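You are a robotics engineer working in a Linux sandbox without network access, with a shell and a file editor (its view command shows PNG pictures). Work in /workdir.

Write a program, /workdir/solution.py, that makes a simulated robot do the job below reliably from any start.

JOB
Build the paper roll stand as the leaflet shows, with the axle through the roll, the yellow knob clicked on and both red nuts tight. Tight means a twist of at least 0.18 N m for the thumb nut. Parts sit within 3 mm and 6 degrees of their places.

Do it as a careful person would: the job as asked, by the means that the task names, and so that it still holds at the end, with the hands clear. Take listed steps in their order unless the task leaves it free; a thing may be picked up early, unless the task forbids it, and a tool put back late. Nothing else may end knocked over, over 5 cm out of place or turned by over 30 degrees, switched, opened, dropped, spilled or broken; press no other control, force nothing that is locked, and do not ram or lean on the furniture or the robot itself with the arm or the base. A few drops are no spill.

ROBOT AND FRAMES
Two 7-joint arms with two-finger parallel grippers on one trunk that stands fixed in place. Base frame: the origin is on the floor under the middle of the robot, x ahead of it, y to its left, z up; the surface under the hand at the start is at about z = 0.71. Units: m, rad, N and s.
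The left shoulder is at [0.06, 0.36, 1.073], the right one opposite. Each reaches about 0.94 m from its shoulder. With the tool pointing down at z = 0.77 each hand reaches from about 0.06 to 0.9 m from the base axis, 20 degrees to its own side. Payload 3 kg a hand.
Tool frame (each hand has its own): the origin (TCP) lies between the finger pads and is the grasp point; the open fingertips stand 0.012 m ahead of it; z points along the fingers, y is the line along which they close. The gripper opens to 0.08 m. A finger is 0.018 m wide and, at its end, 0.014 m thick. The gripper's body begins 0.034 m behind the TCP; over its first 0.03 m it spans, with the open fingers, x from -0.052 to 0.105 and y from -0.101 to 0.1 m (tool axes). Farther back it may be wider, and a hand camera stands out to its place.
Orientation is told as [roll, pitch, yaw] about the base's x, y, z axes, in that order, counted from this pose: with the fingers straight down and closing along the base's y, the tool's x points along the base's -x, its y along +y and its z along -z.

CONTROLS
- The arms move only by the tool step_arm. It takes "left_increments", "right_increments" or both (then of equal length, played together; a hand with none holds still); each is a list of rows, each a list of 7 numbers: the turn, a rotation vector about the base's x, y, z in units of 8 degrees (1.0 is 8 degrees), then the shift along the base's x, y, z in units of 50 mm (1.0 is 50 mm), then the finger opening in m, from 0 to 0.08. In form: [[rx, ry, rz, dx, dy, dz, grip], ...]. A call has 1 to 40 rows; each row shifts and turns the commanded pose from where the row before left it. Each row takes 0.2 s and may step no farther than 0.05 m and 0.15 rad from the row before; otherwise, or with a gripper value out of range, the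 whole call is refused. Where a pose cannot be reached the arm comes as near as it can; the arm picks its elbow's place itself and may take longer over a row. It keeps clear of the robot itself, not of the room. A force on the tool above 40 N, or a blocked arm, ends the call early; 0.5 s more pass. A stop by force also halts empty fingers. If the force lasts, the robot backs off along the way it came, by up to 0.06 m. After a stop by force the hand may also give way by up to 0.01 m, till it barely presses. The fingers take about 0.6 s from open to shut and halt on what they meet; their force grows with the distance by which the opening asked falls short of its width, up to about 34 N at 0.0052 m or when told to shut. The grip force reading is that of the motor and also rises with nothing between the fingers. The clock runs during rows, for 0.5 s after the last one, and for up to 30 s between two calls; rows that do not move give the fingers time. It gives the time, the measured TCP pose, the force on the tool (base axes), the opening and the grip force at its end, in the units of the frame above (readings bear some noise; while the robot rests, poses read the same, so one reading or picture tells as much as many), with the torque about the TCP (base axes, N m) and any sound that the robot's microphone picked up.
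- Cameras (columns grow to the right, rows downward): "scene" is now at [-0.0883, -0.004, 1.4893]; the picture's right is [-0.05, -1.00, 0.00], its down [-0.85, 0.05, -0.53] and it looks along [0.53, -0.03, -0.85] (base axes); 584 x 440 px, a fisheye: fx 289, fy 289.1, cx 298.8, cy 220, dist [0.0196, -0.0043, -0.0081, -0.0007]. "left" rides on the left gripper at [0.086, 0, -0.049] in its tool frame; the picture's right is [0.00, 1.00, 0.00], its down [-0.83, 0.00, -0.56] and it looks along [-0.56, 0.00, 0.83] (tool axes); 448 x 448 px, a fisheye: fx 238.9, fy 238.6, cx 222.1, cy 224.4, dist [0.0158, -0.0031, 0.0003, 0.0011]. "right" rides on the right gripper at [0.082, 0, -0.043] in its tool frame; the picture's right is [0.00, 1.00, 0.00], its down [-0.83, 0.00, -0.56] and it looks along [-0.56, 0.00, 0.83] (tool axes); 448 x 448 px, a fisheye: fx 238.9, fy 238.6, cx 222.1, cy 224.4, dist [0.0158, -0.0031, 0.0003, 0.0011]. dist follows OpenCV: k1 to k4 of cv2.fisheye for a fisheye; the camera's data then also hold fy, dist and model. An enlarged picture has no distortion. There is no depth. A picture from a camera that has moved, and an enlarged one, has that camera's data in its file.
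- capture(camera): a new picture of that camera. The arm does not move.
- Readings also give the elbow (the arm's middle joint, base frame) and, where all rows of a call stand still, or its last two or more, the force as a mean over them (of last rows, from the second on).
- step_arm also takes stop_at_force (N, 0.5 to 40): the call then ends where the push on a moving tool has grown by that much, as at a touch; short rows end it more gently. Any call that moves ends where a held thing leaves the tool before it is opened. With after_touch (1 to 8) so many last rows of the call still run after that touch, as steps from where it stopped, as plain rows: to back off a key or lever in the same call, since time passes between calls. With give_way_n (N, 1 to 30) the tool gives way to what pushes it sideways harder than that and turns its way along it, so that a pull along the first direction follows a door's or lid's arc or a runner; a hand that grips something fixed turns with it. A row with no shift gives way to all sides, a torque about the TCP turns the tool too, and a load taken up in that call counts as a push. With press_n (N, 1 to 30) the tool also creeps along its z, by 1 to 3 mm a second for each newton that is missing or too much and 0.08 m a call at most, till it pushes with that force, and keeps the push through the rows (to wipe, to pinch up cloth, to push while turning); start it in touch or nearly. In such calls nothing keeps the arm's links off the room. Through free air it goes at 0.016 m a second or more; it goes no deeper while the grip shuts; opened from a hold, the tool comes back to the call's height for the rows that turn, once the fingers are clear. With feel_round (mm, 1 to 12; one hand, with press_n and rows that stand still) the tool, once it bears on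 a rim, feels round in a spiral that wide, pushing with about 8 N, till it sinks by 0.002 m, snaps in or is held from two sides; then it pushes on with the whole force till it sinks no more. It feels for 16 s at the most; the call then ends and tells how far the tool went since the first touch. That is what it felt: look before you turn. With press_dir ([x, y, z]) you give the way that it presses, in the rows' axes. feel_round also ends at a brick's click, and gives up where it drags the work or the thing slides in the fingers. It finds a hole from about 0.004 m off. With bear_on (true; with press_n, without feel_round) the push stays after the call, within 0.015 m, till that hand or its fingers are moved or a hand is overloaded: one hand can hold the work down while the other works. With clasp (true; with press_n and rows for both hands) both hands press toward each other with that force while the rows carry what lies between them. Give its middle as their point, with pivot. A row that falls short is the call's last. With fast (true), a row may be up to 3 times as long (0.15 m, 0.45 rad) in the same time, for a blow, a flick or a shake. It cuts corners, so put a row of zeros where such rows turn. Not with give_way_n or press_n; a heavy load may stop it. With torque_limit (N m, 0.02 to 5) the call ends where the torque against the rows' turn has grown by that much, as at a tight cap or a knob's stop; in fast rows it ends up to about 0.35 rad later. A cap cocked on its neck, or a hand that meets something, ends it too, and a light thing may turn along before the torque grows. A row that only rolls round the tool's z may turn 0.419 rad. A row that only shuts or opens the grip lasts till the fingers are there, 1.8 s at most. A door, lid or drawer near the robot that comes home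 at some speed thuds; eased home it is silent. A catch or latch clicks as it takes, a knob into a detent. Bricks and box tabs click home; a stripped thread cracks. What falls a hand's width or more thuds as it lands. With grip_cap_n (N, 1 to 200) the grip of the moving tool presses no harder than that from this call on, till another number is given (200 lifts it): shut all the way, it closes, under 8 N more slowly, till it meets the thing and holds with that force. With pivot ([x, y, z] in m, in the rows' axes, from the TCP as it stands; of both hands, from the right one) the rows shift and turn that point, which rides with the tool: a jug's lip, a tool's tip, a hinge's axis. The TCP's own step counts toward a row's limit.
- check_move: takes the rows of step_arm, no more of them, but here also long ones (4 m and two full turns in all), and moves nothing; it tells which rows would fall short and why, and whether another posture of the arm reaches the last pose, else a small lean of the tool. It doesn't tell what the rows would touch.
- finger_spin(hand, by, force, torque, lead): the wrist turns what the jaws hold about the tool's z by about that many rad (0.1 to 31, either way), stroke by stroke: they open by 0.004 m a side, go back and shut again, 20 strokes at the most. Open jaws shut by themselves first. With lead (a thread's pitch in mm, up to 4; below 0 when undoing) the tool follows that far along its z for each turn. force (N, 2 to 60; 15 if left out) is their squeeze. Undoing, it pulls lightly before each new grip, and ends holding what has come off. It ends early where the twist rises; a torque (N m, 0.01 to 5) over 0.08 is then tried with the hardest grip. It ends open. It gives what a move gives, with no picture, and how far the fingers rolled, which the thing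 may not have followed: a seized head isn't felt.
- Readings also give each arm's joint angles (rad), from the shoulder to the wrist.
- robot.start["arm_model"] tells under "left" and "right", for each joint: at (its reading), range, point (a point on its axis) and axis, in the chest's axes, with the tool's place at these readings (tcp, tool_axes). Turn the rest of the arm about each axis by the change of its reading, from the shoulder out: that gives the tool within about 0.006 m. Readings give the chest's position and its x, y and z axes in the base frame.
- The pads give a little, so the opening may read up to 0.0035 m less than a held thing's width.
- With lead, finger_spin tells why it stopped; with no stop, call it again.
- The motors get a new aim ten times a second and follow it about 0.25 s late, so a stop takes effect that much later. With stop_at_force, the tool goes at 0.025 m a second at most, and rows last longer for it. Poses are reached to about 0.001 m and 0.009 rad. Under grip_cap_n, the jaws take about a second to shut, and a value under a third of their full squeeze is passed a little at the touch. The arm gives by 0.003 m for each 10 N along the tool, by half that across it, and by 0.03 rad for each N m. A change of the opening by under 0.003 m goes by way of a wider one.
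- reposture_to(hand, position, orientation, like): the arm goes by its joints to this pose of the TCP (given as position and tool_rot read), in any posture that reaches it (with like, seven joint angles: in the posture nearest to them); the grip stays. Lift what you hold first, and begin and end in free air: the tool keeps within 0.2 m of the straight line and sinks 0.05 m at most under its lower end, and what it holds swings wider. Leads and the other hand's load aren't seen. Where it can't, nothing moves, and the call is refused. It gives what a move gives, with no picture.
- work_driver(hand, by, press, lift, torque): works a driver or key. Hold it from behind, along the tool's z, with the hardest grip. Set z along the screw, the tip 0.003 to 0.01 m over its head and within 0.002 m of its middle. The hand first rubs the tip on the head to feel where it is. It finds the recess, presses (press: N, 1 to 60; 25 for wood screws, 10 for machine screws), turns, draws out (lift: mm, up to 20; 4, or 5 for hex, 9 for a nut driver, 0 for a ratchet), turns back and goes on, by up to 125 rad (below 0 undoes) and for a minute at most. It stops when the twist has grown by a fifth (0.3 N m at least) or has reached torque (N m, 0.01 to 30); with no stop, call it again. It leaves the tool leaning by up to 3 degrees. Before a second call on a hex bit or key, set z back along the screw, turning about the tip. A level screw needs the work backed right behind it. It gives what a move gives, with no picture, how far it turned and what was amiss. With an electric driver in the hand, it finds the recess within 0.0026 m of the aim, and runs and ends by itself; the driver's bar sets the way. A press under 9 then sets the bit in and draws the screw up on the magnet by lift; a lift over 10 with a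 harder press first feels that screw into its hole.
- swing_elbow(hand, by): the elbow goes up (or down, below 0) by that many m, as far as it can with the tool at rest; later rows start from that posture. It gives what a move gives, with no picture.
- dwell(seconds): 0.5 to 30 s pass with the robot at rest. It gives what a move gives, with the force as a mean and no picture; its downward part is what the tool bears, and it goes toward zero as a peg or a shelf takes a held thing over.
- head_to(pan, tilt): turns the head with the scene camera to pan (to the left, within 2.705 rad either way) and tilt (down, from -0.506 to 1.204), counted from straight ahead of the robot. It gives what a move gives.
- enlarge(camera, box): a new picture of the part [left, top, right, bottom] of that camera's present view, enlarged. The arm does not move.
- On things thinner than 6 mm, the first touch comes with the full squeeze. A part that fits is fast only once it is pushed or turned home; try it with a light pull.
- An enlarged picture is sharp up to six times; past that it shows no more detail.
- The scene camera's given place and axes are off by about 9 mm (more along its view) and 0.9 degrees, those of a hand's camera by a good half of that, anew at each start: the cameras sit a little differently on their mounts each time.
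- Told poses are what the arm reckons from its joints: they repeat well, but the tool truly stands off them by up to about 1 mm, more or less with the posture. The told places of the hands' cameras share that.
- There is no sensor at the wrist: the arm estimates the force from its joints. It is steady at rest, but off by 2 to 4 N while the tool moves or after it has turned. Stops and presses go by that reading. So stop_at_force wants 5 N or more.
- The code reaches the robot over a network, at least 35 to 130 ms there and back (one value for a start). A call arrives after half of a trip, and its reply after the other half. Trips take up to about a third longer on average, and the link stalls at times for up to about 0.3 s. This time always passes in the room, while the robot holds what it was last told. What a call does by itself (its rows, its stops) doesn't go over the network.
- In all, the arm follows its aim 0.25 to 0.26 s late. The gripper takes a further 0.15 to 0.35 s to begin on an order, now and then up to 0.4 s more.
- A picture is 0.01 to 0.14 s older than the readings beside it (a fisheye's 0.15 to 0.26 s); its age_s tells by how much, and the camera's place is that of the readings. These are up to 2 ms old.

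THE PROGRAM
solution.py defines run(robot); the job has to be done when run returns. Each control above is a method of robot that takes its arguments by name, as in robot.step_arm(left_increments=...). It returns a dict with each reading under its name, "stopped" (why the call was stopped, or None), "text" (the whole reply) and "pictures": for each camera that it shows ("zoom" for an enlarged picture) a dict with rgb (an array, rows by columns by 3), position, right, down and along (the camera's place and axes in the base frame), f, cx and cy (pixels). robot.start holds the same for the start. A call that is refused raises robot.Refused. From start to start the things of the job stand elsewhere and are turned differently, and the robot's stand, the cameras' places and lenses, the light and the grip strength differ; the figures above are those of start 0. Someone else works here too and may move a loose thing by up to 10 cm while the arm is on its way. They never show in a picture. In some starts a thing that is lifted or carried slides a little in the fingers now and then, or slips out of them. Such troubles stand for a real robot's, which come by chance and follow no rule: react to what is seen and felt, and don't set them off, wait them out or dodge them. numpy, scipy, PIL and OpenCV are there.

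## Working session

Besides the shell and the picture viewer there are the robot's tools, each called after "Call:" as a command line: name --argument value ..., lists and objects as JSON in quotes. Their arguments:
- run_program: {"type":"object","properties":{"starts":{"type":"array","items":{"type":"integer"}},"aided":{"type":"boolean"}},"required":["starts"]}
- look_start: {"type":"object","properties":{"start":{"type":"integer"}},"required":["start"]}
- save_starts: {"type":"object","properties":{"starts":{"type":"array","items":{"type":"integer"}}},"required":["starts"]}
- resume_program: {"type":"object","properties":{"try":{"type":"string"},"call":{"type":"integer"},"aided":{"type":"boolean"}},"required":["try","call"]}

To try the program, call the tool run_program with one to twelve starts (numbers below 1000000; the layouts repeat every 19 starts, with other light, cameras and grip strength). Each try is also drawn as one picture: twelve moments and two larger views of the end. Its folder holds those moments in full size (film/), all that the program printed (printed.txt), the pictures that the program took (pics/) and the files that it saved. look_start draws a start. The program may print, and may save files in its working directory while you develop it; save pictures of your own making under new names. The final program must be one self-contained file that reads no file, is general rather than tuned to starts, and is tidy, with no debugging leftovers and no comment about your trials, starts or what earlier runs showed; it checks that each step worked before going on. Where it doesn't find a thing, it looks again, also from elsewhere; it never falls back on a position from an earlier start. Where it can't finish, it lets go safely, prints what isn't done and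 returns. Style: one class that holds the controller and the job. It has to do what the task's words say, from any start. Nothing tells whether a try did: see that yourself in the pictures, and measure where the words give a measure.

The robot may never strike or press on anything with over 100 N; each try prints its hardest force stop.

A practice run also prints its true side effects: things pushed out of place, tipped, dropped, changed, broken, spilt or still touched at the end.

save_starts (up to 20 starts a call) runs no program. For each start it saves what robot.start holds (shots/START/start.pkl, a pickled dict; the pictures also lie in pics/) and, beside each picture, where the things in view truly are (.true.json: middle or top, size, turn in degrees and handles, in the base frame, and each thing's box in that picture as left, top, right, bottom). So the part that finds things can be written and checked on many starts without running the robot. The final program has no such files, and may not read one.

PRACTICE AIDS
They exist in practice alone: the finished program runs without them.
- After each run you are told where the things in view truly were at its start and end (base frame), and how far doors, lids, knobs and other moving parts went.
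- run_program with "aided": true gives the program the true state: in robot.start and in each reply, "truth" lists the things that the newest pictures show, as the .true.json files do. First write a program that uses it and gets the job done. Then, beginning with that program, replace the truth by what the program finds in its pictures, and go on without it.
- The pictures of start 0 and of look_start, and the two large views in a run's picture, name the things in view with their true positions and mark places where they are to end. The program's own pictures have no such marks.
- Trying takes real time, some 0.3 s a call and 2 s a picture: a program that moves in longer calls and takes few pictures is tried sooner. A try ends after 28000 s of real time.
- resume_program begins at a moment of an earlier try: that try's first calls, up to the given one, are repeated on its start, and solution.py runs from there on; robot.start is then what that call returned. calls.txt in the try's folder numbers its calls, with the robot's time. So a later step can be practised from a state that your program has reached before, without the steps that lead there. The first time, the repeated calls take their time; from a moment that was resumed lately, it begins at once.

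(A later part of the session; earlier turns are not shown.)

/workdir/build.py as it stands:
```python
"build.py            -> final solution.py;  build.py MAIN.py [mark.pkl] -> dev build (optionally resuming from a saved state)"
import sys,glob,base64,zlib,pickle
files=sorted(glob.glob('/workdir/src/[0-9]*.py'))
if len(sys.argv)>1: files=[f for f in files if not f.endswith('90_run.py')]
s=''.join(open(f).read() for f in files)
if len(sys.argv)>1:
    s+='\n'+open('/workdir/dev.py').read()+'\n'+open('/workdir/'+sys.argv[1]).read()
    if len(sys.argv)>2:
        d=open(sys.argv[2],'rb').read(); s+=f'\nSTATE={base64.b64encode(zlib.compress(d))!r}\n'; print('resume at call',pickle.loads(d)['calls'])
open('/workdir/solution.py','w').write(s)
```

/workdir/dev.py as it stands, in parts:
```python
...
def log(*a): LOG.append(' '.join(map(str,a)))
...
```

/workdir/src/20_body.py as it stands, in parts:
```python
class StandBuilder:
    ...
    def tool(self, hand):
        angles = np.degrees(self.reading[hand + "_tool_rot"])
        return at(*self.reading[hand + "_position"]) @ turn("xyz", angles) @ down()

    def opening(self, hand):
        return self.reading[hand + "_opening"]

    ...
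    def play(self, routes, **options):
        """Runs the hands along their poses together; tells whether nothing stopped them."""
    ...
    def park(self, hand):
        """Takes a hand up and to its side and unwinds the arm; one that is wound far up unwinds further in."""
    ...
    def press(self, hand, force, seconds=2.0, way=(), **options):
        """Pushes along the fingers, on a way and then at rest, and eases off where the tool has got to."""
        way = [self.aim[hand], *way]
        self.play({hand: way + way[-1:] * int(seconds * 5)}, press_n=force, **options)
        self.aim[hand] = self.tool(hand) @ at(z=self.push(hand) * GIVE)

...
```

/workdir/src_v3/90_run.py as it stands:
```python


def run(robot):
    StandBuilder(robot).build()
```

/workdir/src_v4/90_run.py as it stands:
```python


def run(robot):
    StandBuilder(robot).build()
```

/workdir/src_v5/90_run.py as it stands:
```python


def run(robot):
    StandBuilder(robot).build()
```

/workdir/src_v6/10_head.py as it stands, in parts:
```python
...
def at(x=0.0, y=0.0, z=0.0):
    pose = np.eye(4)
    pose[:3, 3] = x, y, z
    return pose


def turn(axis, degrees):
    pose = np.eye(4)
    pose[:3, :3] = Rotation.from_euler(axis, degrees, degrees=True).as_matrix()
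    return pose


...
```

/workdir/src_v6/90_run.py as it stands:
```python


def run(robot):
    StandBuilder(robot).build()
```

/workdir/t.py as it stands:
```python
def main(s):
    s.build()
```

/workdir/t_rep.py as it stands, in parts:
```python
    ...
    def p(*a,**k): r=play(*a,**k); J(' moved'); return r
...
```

```bash
cd /workdir && grep -v "^ #\|^ meas\|^ fit" runs/039_start18/log.txt | cut -c1-220 | tail -26; echo; grep -v "^ #\|^ meas\|^ fit" runs/040_start18/log.txt | cut -c1-200 | tail -32; ls runs/046_start18/pics | head
```

```text
press at [ 345.1 -299.4  730. ] [180.  20.  86.] [ 0.32 -0.38  0.72]
touch 731.2 F [-1.1 -0.8 -1.1] T [-0.01 -0.05  0.06] o 0.0269 L 728.8 [-0.5 -1.   0.1] None [([0.321, -0.38, 0.726], 0, 176.0), ([0.432, -0.344, 0.715], 0, -94.0)]
== touch call 69 t=119
pressed 731.0 F [-1.  -1.2 -0.5] T [-0.05 -0.17  0.05] o 0.0269 L 728.6 [-1.8  2.1  7.5] None [([0.321, -0.38, 0.725], 0, 176.0), ([0.432, -0.344, 0.715], 0, -94.0)]
pull 0 731.0 F [-0.8 -2.  -3.6] T [ 0.   -0.15  0.08] o 0.0269 L 728.6 [-1.6  2.   7.7] None [([0.321, -0.38, 0.725], 0, 176.0), ([0.432, -0.344, 0.715], 0, -94.0)]
pull 1 732.5 F [ 0.9 -2.3 -5.2] T [0.1  0.13 0.06] o 0.0269 L 729.3 [-1.4  2.7  8.1] None [([0.321, -0.38, 0.727], 1, 176.0), ([0.433, -0.344, 0.717], 1, -94.0)]
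pull 2 733.8 F [ 0.2 -2.  -6.7] T [0.13 0.13 0.08] o 0.0269 L 729.7 [-1.9  2.8  7.6] None [([0.321, -0.38, 0.728], 1, 176.0), ([0.433, -0.344, 0.717], 1, -94.0)]
pull 3 735.0 F [ 0.6 -1.7 -7.3] T [0.21 0.04 0.07] o 0.0269 L 730.2 [-0.9  3.   9. ] None [([0.321, -0.38, 0.73], 1, 176.0), ([0.433, -0.344, 0.718], 2, -94.0)]
pull 4 736.4 F [ 0.8 -1.6 -7.6] T [ 0.13  0.01 -0.04] o 0.0269 L 731.0 [-1.4  3.9 10.7] None [([0.321, -0.38, 0.731], 2, 176.0), ([0.433, -0.344, 0.719], 2, -94.0)]
pull 5 737.5 F [ 1.2 -2.1 -7.8] T [ 0.15 -0.02 -0.07] o 0.0269 L 731.4 [-1.9  4.  11.5] None [([0.321, -0.38, 0.732], 2, 176.0), ([0.433, -0.344, 0.72], 2, -94.0)]
pull 6 739.4 F [ 2.5 -2.3 -8.2] T [ 0.07 -0.04 -0.21] o 0.0269 L 731.9 [-2.5  3.4 12.8] None [([0.321, -0.38, 0.734], 3, 176.0), ([0.433, -0.344, 0.721], 3, -94.0)]
pull 7 740.8 F [ 1.9 -3.4 -7.9] T [ 0.1  -0.04 -0.05] o 0.0269 L 732.8 [-2.1  2.7 12.8] None [([0.321, -0.38, 0.735], 3, 176.0), ([0.433, -0.345, 0.722], 4, -94.0)]
pull 8 741.6 F [ 1.2 -2.2 -8.3] T [ 0.08 -0.02  0.02] o 0.0269 L 733.1 [-2.   2.8 13.4] None [([0.321, -0.38, 0.736], 3, 176.0), ([0.433, -0.345, 0.723], 4, -94.0)]
pull 9 743.4 F [ 1.7 -1.7 -9.5] T [ 0.02 -0.03 -0.04] o 0.0269 L 733.6 [-2.4  4.5 15.8] None [([0.322, -0.38, 0.738], 4, 176.0), ([0.433, -0.344, 0.724], 5, -94.0)]
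twist 8 743.9 F [ 2.8 -3.2 -9.6] T [ 0.22  0.01 -0.18] o 0.0269 L 733.6 [-2.8  3.9 15.4] None [([0.322, -0.38, 0.738], 4, 176.0), ([0.433, -0.344, 0.724], 5, -94.0)]
twist 8 744.0 F [  3.4  -1.9 -10. ] T [ 0.14  0.03 -0.25] o 0.027 L 733.6 [-2.6  4.  15.4] None [([0.322, -0.38, 0.738], 4, 176.0), ([0.433, -0.345, 0.724], 5, -94.0)]
twist 8 744.0 F [ 3.2 -1.9 -9.9] T [ 0.14  0.02 -0.23] o 0.027 L 733.6 [-2.7  3.8 15.5] None [([0.322, -0.38, 0.738], 4, 176.0), ([0.433, -0.345, 0.724], 5, -94.0)]
twist -8 743.9 F [ 0.4  0.7 -8.8] T [-0.11 -0.04  0.29] o 0.0269 L 733.2 [-2.1  3.6 14.8] None [([0.322, -0.38, 0.737], 3, 176.0), ([0.433, -0.345, 0.723], 4, -94.0)]
twist -8 743.8 F [ 0.1 -2.1 -8.8] T [-0.05  0.06  0.12] o 0.0272 L 732.8 [-1.7  2.8 13.8] None [([0.321, -0.38, 0.736], 3, 176.0), ([0.433, -0.345, 0.723], 4, -94.0)]
twist -8 744.1 F [-0.3  0.2 -9.1] T [ 0.33  0.02 -0.05] o 0.0274 L 732.5 [-2.6  2.3 12.4] None [([0.321, -0.381, 0.735], 3, 175.0), ([0.433, -0.346, 0.722], 4, -95.0)]
twist -8 743.9 F [ 1.5 -3.6 -6.9] T [ 0.11 -0.07  0.21] o 0.0272 L 732.1 [-2.   2.3 12.7] None [([0.321, -0.381, 0.734], 2, 175.0), ([0.432, -0.346, 0.721], 3, -95.0)]
twist -8 744.1 F [-1.   1.8 -7.3] T [-0.1  -0.08  0.2 ] o 0.027 L 732.0 [-2.6  1.1 12.6] None [([0.32, -0.381, 0.734], 2, 175.0), ([0.432, -0.347, 0.721], 3, -95.0)]
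twist -8 744.4 F [-0.8  0.1 -7.4] T [ 0.08 -0.36  0.17] o 0.0269 L 732.0 [-2.6  1.2 12.4] None [([0.32, -0.381, 0.734], 2, 175.0), ([0.432, -0.347, 0.721], 3, -95.0)]
twist 8 744.3 F [ 2.9 -2.1 -6.7] T [ 0.06  0.06 -0.16] o 0.0269 L 731.9 [-2.7  1.  11.5] None [([0.321, -0.381, 0.734], 2, 175.0), ([0.432, -0.347, 0.721], 3, -95.0)]
twist 8 744.5 F [ 1.2 -1.  -6.6] T [ 0.07 -0.02 -0.33] o 0.0272 L 731.7 [-3.2  0.9 11.7] None [([0.321, -0.381, 0.734], 2, 175.0), ([0.432, -0.347, 0.721], 3, -95.0)]
twist 8 744.8 F [ 1.7 -0.7 -6. ] T [-0.07  0.01 -0.05] o 0.0273 L 731.5 [-2.6  0.6 12. ] None [([0.321, -0.381, 0.733], 1, 175.0), ([0.433, -0.346, 0.72], 3, -95.0)]

pressed 730.9 F [ 0.3 -2.9 -0.5] T [ 0.05 -0.12  0.07] o 0.0269 L 728.8 [-5.4  9.  21.7] None (321, 725, 0, 176.0) (432, 715, 0, -94.0)
pressed 730.9 F [ 0.8 -3.1 -0.4] T [ 0.06 -0.15  0.08] o 0.0269 L 728.8 [-6.2 11.1 27.5] None (321, 725, 0, 176.0) (432, 715, 0, -94.0)
pull 0 730.9 F [ 0.9 -3.3 -3.5] T [ 0.08 -0.16  0.04] o 0.0269 L 728.8 [-6.3 11.3 27.7] None (321, 725, 0, 176.0) (432, 715, 0, -94.0)
pull 1 731.0 F [  1.8  -4.  -10.8] T [ 0.09 -0.18  0.05] o 0.0269 L 728.8 [-6.2 11.  28.3] None (321, 726, 0, 176.0) (432, 715, 0, -94.0)
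pull 2 731.6 F [  1.9  -4.7 -12.3] T [ 0.07 -0.21 -0.01] o 0.0269 L 729.0 [-6.6 10.7 28.2] None (321, 726, 0, 176.0) (433, 716, 0, -94.0)
pull 3 733.0 F [  1.8  -4.2 -14.1] T [ 0.06 -0.19  0.  ] o 0.0269 L 729.4 [-5.8 10.6 28. ] None (321, 727, 1, 176.0) (433, 717, 1, -94.0)
pull 4 734.3 F [  2.1  -3.9 -14.7] T [ 0.03 -0.14  0.06] o 0.0269 L 729.8 [-5.8 10.7 29. ] None (322, 729, 1, 176.0) (433, 718, 1, -94.0)
pull 5 735.9 F [  2.6  -3.8 -15.3] T [-0.03 -0.15  0.02] o 0.0269 L 730.2 [-6.2 11.7 30.6] None (322, 730, 2, 176.0) (433, 718, 2, -94.0)
pull 6 737.4 F [  5.4  -4.1 -16.5] T [ 0.06 -0.09 -0.02] o 0.0269 L 731.1 [-6.6 12.4 31.5] None (321, 732, 2, 176.0) (433, 719, 2, -94.0)
pull 7 738.3 F [  3.7  -4.2 -17.1] T [ 0.11 -0.12  0.04] o 0.0269 L 731.4 [-7.2 13.  32.6] None (321, 733, 3, 176.0) (433, 720, 3, -94.0)
dwelt 738.4 F [  3.3  -4.1 -16.9] T [ 0.13 -0.15  0.03] o 0.0269 L 731.2 [-7.9 13.  31.8] None (321, 733, 3, 176.0) (433, 720, 2, -94.0)
shift 0.004 738.6 F [ -3.6  -4.8 -15.3] T [ 0.07 -0.01  0.2 ] o 0.0269 L 731.0 [-5.   9.8 30.9] None (323, 733, 3, 176.0) (434, 720, 2, -94.0)
shift -0.004 739.6 F [  8.3  -6.  -15.6] T [0.16 0.18 0.01] o 0.0269 L 731.4 [-6.7 10.1 31.1] None (319, 733, 3, 175.0) (431, 720, 3, -96.0)
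shift 0.008 739.3 F [ -4.8  -5.9 -14.1] T [0.01 0.22 0.24] o 0.0272 L 730.9 [-0.7  7.2 29.4] None (326, 732, 2, 177.0) (437, 719, 2, -93.0)
shift -0.008 739.6 F [ 10.1  -6.1 -14.3] T [-0.1   0.13 -0.19] o 0.0269 L 730.6 [-8.   7.  29.7] None (316, 732, 3, 173.0) (429, 719, 2, -97.0)
shift 0 739.2 F [ -2.2  -3.8 -13.5] T [-0.07  0.09  0.19] o 0.0269 L 730.6 [-5.2  5.8 28. ] None (319, 731, 2, 174.0) (432, 719, 2, -96.0)
tilt y 5 739.8 F [ -3.   -6.4 -13.5] T [ 0.04 -0.29 -0.01] o 0.0269 L 730.5 [-4.5  5.2 28.3] None (321, 731, 3, 174.0) (433, 718, 2, -96.0)
tilt y 10 740.2 F [ -4.5  -8.  -11.6] T [ 0.39 -0.47  0.04] o 0.0272 L 730.4 [-1.9  4.3 26.3] None (322, 731, 4, 174.0) (433, 718, 1, -95.0)
tilt y 5 739.7 F [  0.7  -8.9 -12.2] T [0.37 0.   0.29] o 0.0272 L 730.1 [-1.8  2.9 26. ] None (322, 730, 2, 175.0) (434, 718, 1, -95.0)
tilt y 0 739.6 F [  2.3  -8.1 -13.2] T [0.05 0.01 0.17] o 0.0269 L 729.5 [-1.   2.2 26.1] None (321, 730, 3, 175.0) (433, 717, 1, -95.0)
tilt y -5 739.2 F [  3.6  -8.2 -12.7] T [ 0.26 -0.1   0.11] o 0.027 L 729.0 [-2.3  2.1 26.4] None (319, 728, 3, 174.0) (432, 716, 0, -96.0)
tilt y -10 739.3 F [ 1.1 -1.1  1.1] T [0.11 0.18 0.17] o 0.0272 L 728.7 [0.  1.9 2.5] None (319, 727, 3, 174.0) (432, 715, 0, -96.0)
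tilt y -5 742.8 F [ 0.5 -1.6 -2.9] T [ 0.03 -0.11  0.05] o 0.0272 L 729.7 [-0.2  0.9  2.6] None (319, 730, 2, 173.0) (431, 717, 1, -97.0)
tilt y 0 742.7 F [-2.4 -1.2 -2.4] T [-0.1  -0.08  0.07] o 0.027 L 729.8 [ 2.4 -0.3  2.1] None (320, 730, 3, 174.0) (432, 717, 1, -96.0)
tilt x 5 742.1 F [ 0.   0.7 -3.2] T [0.09 0.   0.27] o 0.027 L 729.5 [ 2.7 -1.9  1.3] None (320, 729, 2, 174.0) (433, 716, 1, -96.0)
tilt x 10 742.3 F [ 0.1  1.9 -2.4] T [-0.11  0.02  0.  ] o 0.027 L 729.2 [ 0.5 -0.8  1.1] None (320, 729, 2, 174.0) (433, 716, 0, -96.0)
tilt x 5 742.7 F [ 0.2 -4.1 -2.9] T [ 0.13 -0.11 -0.15] o 0.027 L 729.4 [-0.9  1.1  3.4] None (320, 729, 2, 174.0) (433, 717, 1, -96.0)
tilt x 0 743.1 F [ 2.  -5.2 -2.3] T [ 0.18 -0.05 -0.12] o 0.027 L 729.5 [0.3 1.8 3.9] None (320, 730, 2, 174.0) (433, 717, 1, -96.0)
tilt x -5 742.7 F [ 1.1 -5.3 -2.8] T [ 0.29 -0.03 -0.22] o 0.027 L 729.4 [0.6 2.1 3.9] None (320, 729, 2, 174.0) (433, 717, 1, -96.0)
tilt x -10 742.6 F [ 1.2 -5.4 -2.9] T [ 0.26 -0.02 -0.18] o 0.027 L 729.3 [0.4 2.3 3.3] None (320, 729, 2, 174.0) (433, 717, 1, -96.0)
tilt x -5 742.5 F [-0.2  0.6 -3.7] T [ 0.11 -0.01  0.05] o 0.0269 L 729.2 [ 0.5 -1.2  2.7] None (320, 729, 2, 174.0) (433, 716, 1, -96.0)
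tilt x 0 742.8 F [-1.3  1.3 -3.8] T [0.24 0.09 0.01] o 0.0269 L 729.4 [ 1.  -2.3  3.9] None (320, 729, 2, 174.0) (433, 717, 1, -96.0)
070_zoom.json
070_zoom.png
072_zoom.json
072_zoom.png
077_right.json
077_right.png
084_right.json
084_right.png
087_right.json
087_right.png
```

```bash
cd /workdir && cat > t_pry2.py <<'E'
def main(s):
    h='right'
    def st(tag,pic=True):
        r=s.reading; p=s.robot.capture(camera=h) if pic else {}
        log(tag,round(s.tool(h)[2,3]*1000,1),'F',np.array(r[h+'_contact_force']),'T',np.array(r[h+'_wrist_torque']),'o',s.opening(h),'L',np.array(r['left_contact_force']),*[(round(t['centre'][0]*1000),round(t['centre'][1]*1000),round(t['centre'][2]*1000),t['tilt'],t['yaw']) for t in p.get('truth',[]) if 'knob' in t['name'] or 'small' in t['name']])
    K=s.where['knob'][:3,3].copy(); grip=s.aim[h]; s.held[h]=None
    s.press('left',25,2,bear_on=True,press_dir=[0,-.1,-1]); st('pressed')
    for i in range(44):
        sign=(1,-1)[i%2]
        k=K+[0,-sign*.012,0]
        def P(z,ang): return at(z=z)@at(*k)@turn('x',ang*sign)@at(*-k)@grip
        ok=s.play({h:[0.0,grip,P(.001,4),P(.001,8),P(.001,12),P(.001,16),P(.001,16)]}); st(f'rock {sign}',i%4>1)
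        if not ok or s.opening(h)<.0275 and i>3: st('end'); break
        if not s.play({h:[0.036,P(.001,8),grip]}): break
E
python3 build.py t_pry2.py runs/046_start18/mark_touch.pkl
```

```text
resume at call 66
```

Call:
resume_program --try "046_start18" --call 66 --aided true

```text
start 18: the program ran to its end; ended at 336 s after 112 calls; force stops 0; side effects: roll cheek0 is still touched; picture: runs/055_start18/film.png
truly, at the start (base frame, m): roll stand board middle [0.405, -0.039, 0.731], turned 87.0 degrees; forked side piece middle [0.471, -0.302, 0.72], turned 9.0 degrees; forked side piece middle [0.468, -0.392, 0.72], turned 10.0 degrees; wooden axle middle [0.39, 0.349, 0.729], turned 171.0 degrees; drawing paper roll middle [0.457, 0.339, 0.742], turned 171.0 degrees; pen ledge middle [0.547, 0.325, 0.729], turned -99.0 degrees; paper clamp bar middle [0.341, 0.357, 0.726], turned -99.0 degrees; thumb nut middle [0.263, 0.028, 0.718], turned 34.0 degrees; thumb nut middle [0.281, -0.305, 0.718], turned 98.0 degrees; axle knob middle [0.32, -0.38, 0.725], turned 176.0 degrees; small black parts tray middle [0.431, -0.344, 0.715], turned -94.0 degrees; pine green marker cap middle [0.737, -0.341, 0.826], turned -74.0 degrees; salmon marker cap middle [0.749, -0.33, 0.829], turned -101.0 degrees; emerald green marker cap middle [0.683, -0.197, 0.716], turned -77.0 degrees; lilac marker cap middle [0.735, -0.381, 0.82], turned 26.0 degrees; yellow marker cap middle [0.762, -0.322, 0.825], turned -96.0 degrees
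truly, at the end (base frame, m): roll stand board middle [0.405, -0.039, 0.731], turned 87.0 degrees; forked side piece middle [0.473, -0.308, 0.72], turned -114.0 degrees; forked side piece middle [0.466, -0.397, 0.72], turned -114.0 degrees; wooden axle middle [0.39, 0.349, 0.729], turned 171.0 degrees; drawing paper roll middle [0.457, 0.339, 0.742], turned 171.0 degrees; pen ledge middle [0.547, 0.325, 0.729], turned -99.0 degrees; paper clamp bar middle [0.341, 0.357, 0.726], turned -99.0 degrees; thumb nut middle [0.263, 0.028, 0.718], turned 34.0 degrees; thumb nut middle [0.281, -0.305, 0.718], turned 98.0 degrees; axle knob middle [0.318, -0.378, 0.727], turned 173.0 degrees; small black parts tray middle [0.431, -0.347, 0.715], turned -97.0 degrees; pen cup middle [0.768, -0.361, 0.759], turned 90.0 degrees; striped drawing middle [0.798, -0.024, 0.711], its own corners [[0.91, -0.167, 0.71], [0.895, 0.129, 0.719], [0.687, 0.117, 0.726], [0.712, -0.169, 0.73]], 100% lying open
```

```bash
cd /workdir && cut -c1-200 runs/055_start18/log.txt | awk 'NR<8 || /\(/ || /#/'
```

```text
 #67 t=122 step_arm {'press_n': 25, 'bear_on': True, 'press_dir': [0, -0.1, -1]} l [ 461.  -286.9  739.6] F[-6.4  8.3 23.2] T[0.24 0.1  0.09] o0.0 
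pressed 735.2 F [ 2.6 -1.1 -0.3] T [-0.25  0.04  0.09] o 0.0273 L [-6.4  8.3 23.2] (320, -381, 726, 0, 176.0) (432, -345, 715, 0, -94.0)
rock 1 739.2 F [3.9 2.7 0. ] T [-0.46  0.19  0.19] o 0.0281 L [-7.8  8.  24.8]
rock -1 739.2 F [ 2.3 -8.1  2. ] T [ 0.14  0.07 -0.07] o 0.0281 L [-5.3  5.7 23.5]
rock 1 738.9 F [ 3.9  6.7 -0.8] T [-0.64  0.03 -0.02] o 0.0283 L [-3.7  3.5 24.6] (321, -381, 726, 0, 175.0) (432, -347, 715, 0, -95.0)
rock -1 739.2 F [ 1.  -6.5  1.1] T [ 0.04  0.05 -0.14] o 0.0283 L [-3.3  4.9 24.2] (320, -380, 726, 0, 175.0) (432, -346, 715, 0, -96.0)
rock 1 738.8 F [ 4.3  8.5 -1.2] T [-0.45  0.25  0.13] o 0.0284 L [-2.5  1.3 24. ]
rock 1 738.7 F [ 5.  11.  -0.7] T [-0.61  0.05  0.22] o 0.0283 L [-0.8 -0.7 24.2] (320, -381, 726, 0, 175.0) (432, -347, 715, 0, -95.0)
rock -1 739.3 F [ 0.9 -8.7  1.1] T [ 0.15  0.09 -0.17] o 0.0283 L [-1.5  2.9 24.6] (320, -380, 726, 0, 174.0) (432, -347, 715, 0, -96.0)
rock 1 738.5 F [ 2.5  8.2 -0.8] T [-0.12  0.28  0.26] o 0.0284 L [-1.3  0.1 24.2] (319, -381, 726, 0, 174.0) (432, -348, 715, 0, -96.0)
rock -1 739.2 F [-1.4 -3.6  0.9] T [ 0.12  0.11 -0.17] o 0.0284 L [-4.4  1.8 25.1] (319, -379, 727, 0, 174.0) (431, -347, 715, 0, -96.0)
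rock 1 738.7 F [ 3.2  8.4 -1.1] T [-0.55 -0.09  0.02] o 0.0286 L [-1.7 -1.8 24. ] (319, -381, 727, 0, 174.0) (432, -348, 715, 0, -96.0)
rock -1 738.9 F [-1.1 -4.   0.8] T [ 0.18  0.3  -0.24] o 0.0286 L [-2.9  0.5 24.1] (319, -379, 727, 0, 174.0) (431, -347, 715, 0, -96.0)
rock 1 738.5 F [ 3.6  6.7 -0.4] T [-0.17  0.21  0.06] o 0.0286 L [-1.2 -4.  25.8] (319, -381, 727, 1, 174.0) (432, -348, 715, 0, -96.0)
rock -1 738.5 F [ 1.4 -4.7 -0.6] T [ 0.39  0.1  -0.17] o 0.0287 L [-3.5  1.4 25.1] (318, -379, 727, 0, 174.0) (431, -347, 715, 0, -96.0)
rock 1 738.5 F [ 6.4  7.7 -2.1] T [-0.46  0.39  0.23] o 0.0287 L [-1.2 -3.1 23.7] (319, -381, 727, 1, 174.0) (432, -349, 715, 0, -96.0)
rock -1 739.1 F [-0.3 -5.5  1.6] T [ 0.58  0.16 -0.09] o 0.0288 L [-2.4  0.5 26.9] (318, -379, 728, 0, 174.0) (431, -347, 715, 0, -96.0)
rock 1 738.2 F [ 6.9 12.2 -0.5] T [-0.47  0.15  0.23] o 0.0287 L [-3.1 -3.  24. ] (319, -381, 728, 1, 174.0) (431, -348, 715, 0, -96.0)
rock -1 738.7 F [ 2.4 -5.4 -0.5] T [ 0.37  0.17 -0.27] o 0.0288 L [-2.4 -2.4 24.9] (318, -378, 728, 0, 173.0) (431, -347, 715, 0, -97.0)
rock 1 738.3 F [3.9 5.9 0.3] T [-0.42  0.07  0.21] o 0.0288 L [-3.6 -1.5 26.1] (319, -381, 728, 1, 174.0) (431, -348, 715, 0, -96.0)
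rock -1 738.8 F [ 2.7 -4.   1. ] T [ 0.38  0.   -0.13] o 0.029 L [-2.5 -0.6 25.4] (318, -379, 728, 0, 173.0) (431, -348, 715, 0, -97.0)
rock 1 738.1 F [ 4.6 10.6 -1.2] T [-0.44  0.24  0.29] o 0.029 L [-2.8 -2.5 24.9] (319, -381, 728, 2, 174.0) (432, -349, 715, 0, -96.0)
rock -1 738.7 F [ 1.6 -4.3 -0.5] T [ 0.12 -0.04 -0.1 ] o 0.0283 L [-1.5 -2.6 24.5] (318, -379, 726, 0, 173.0) (431, -348, 715, 0, -97.0)
rock 1 738.3 F [ 6.8 10.3 -2.1] T [-0.25  0.07  0.24] o 0.0281 L [-4.8  0.4 27.5] (319, -381, 726, 1, 174.0) (431, -349, 715, 0, -96.0)
rock -1 738.8 F [ 2.1 -5.1  0.5] T [ 0.28  0.05 -0.2 ] o 0.0286 L [-2.8  1.6 25.9] (318, -379, 726, 0, 174.0) (431, -348, 715, 0, -96.0)
rock 1 738.3 F [ 4.8  8.9 -1.4] T [-0.4   0.23  0.07] o 0.0283 L [-0.4 -1.7 26.4] (318, -380, 726, 1, 174.0) (431, -348, 715, 0, -96.0)
rock -1 738.8 F [ 0.9 -4.8  0.3] T [ 0.4   0.27 -0.15] o 0.0286 L [-0.8 -0.3 25.3] (318, -378, 727, 0, 173.0) (431, -347, 715, 0, -97.0)
```

```bash
cd /workdir
python3 build.py t.py
```

```text
(no output)
```

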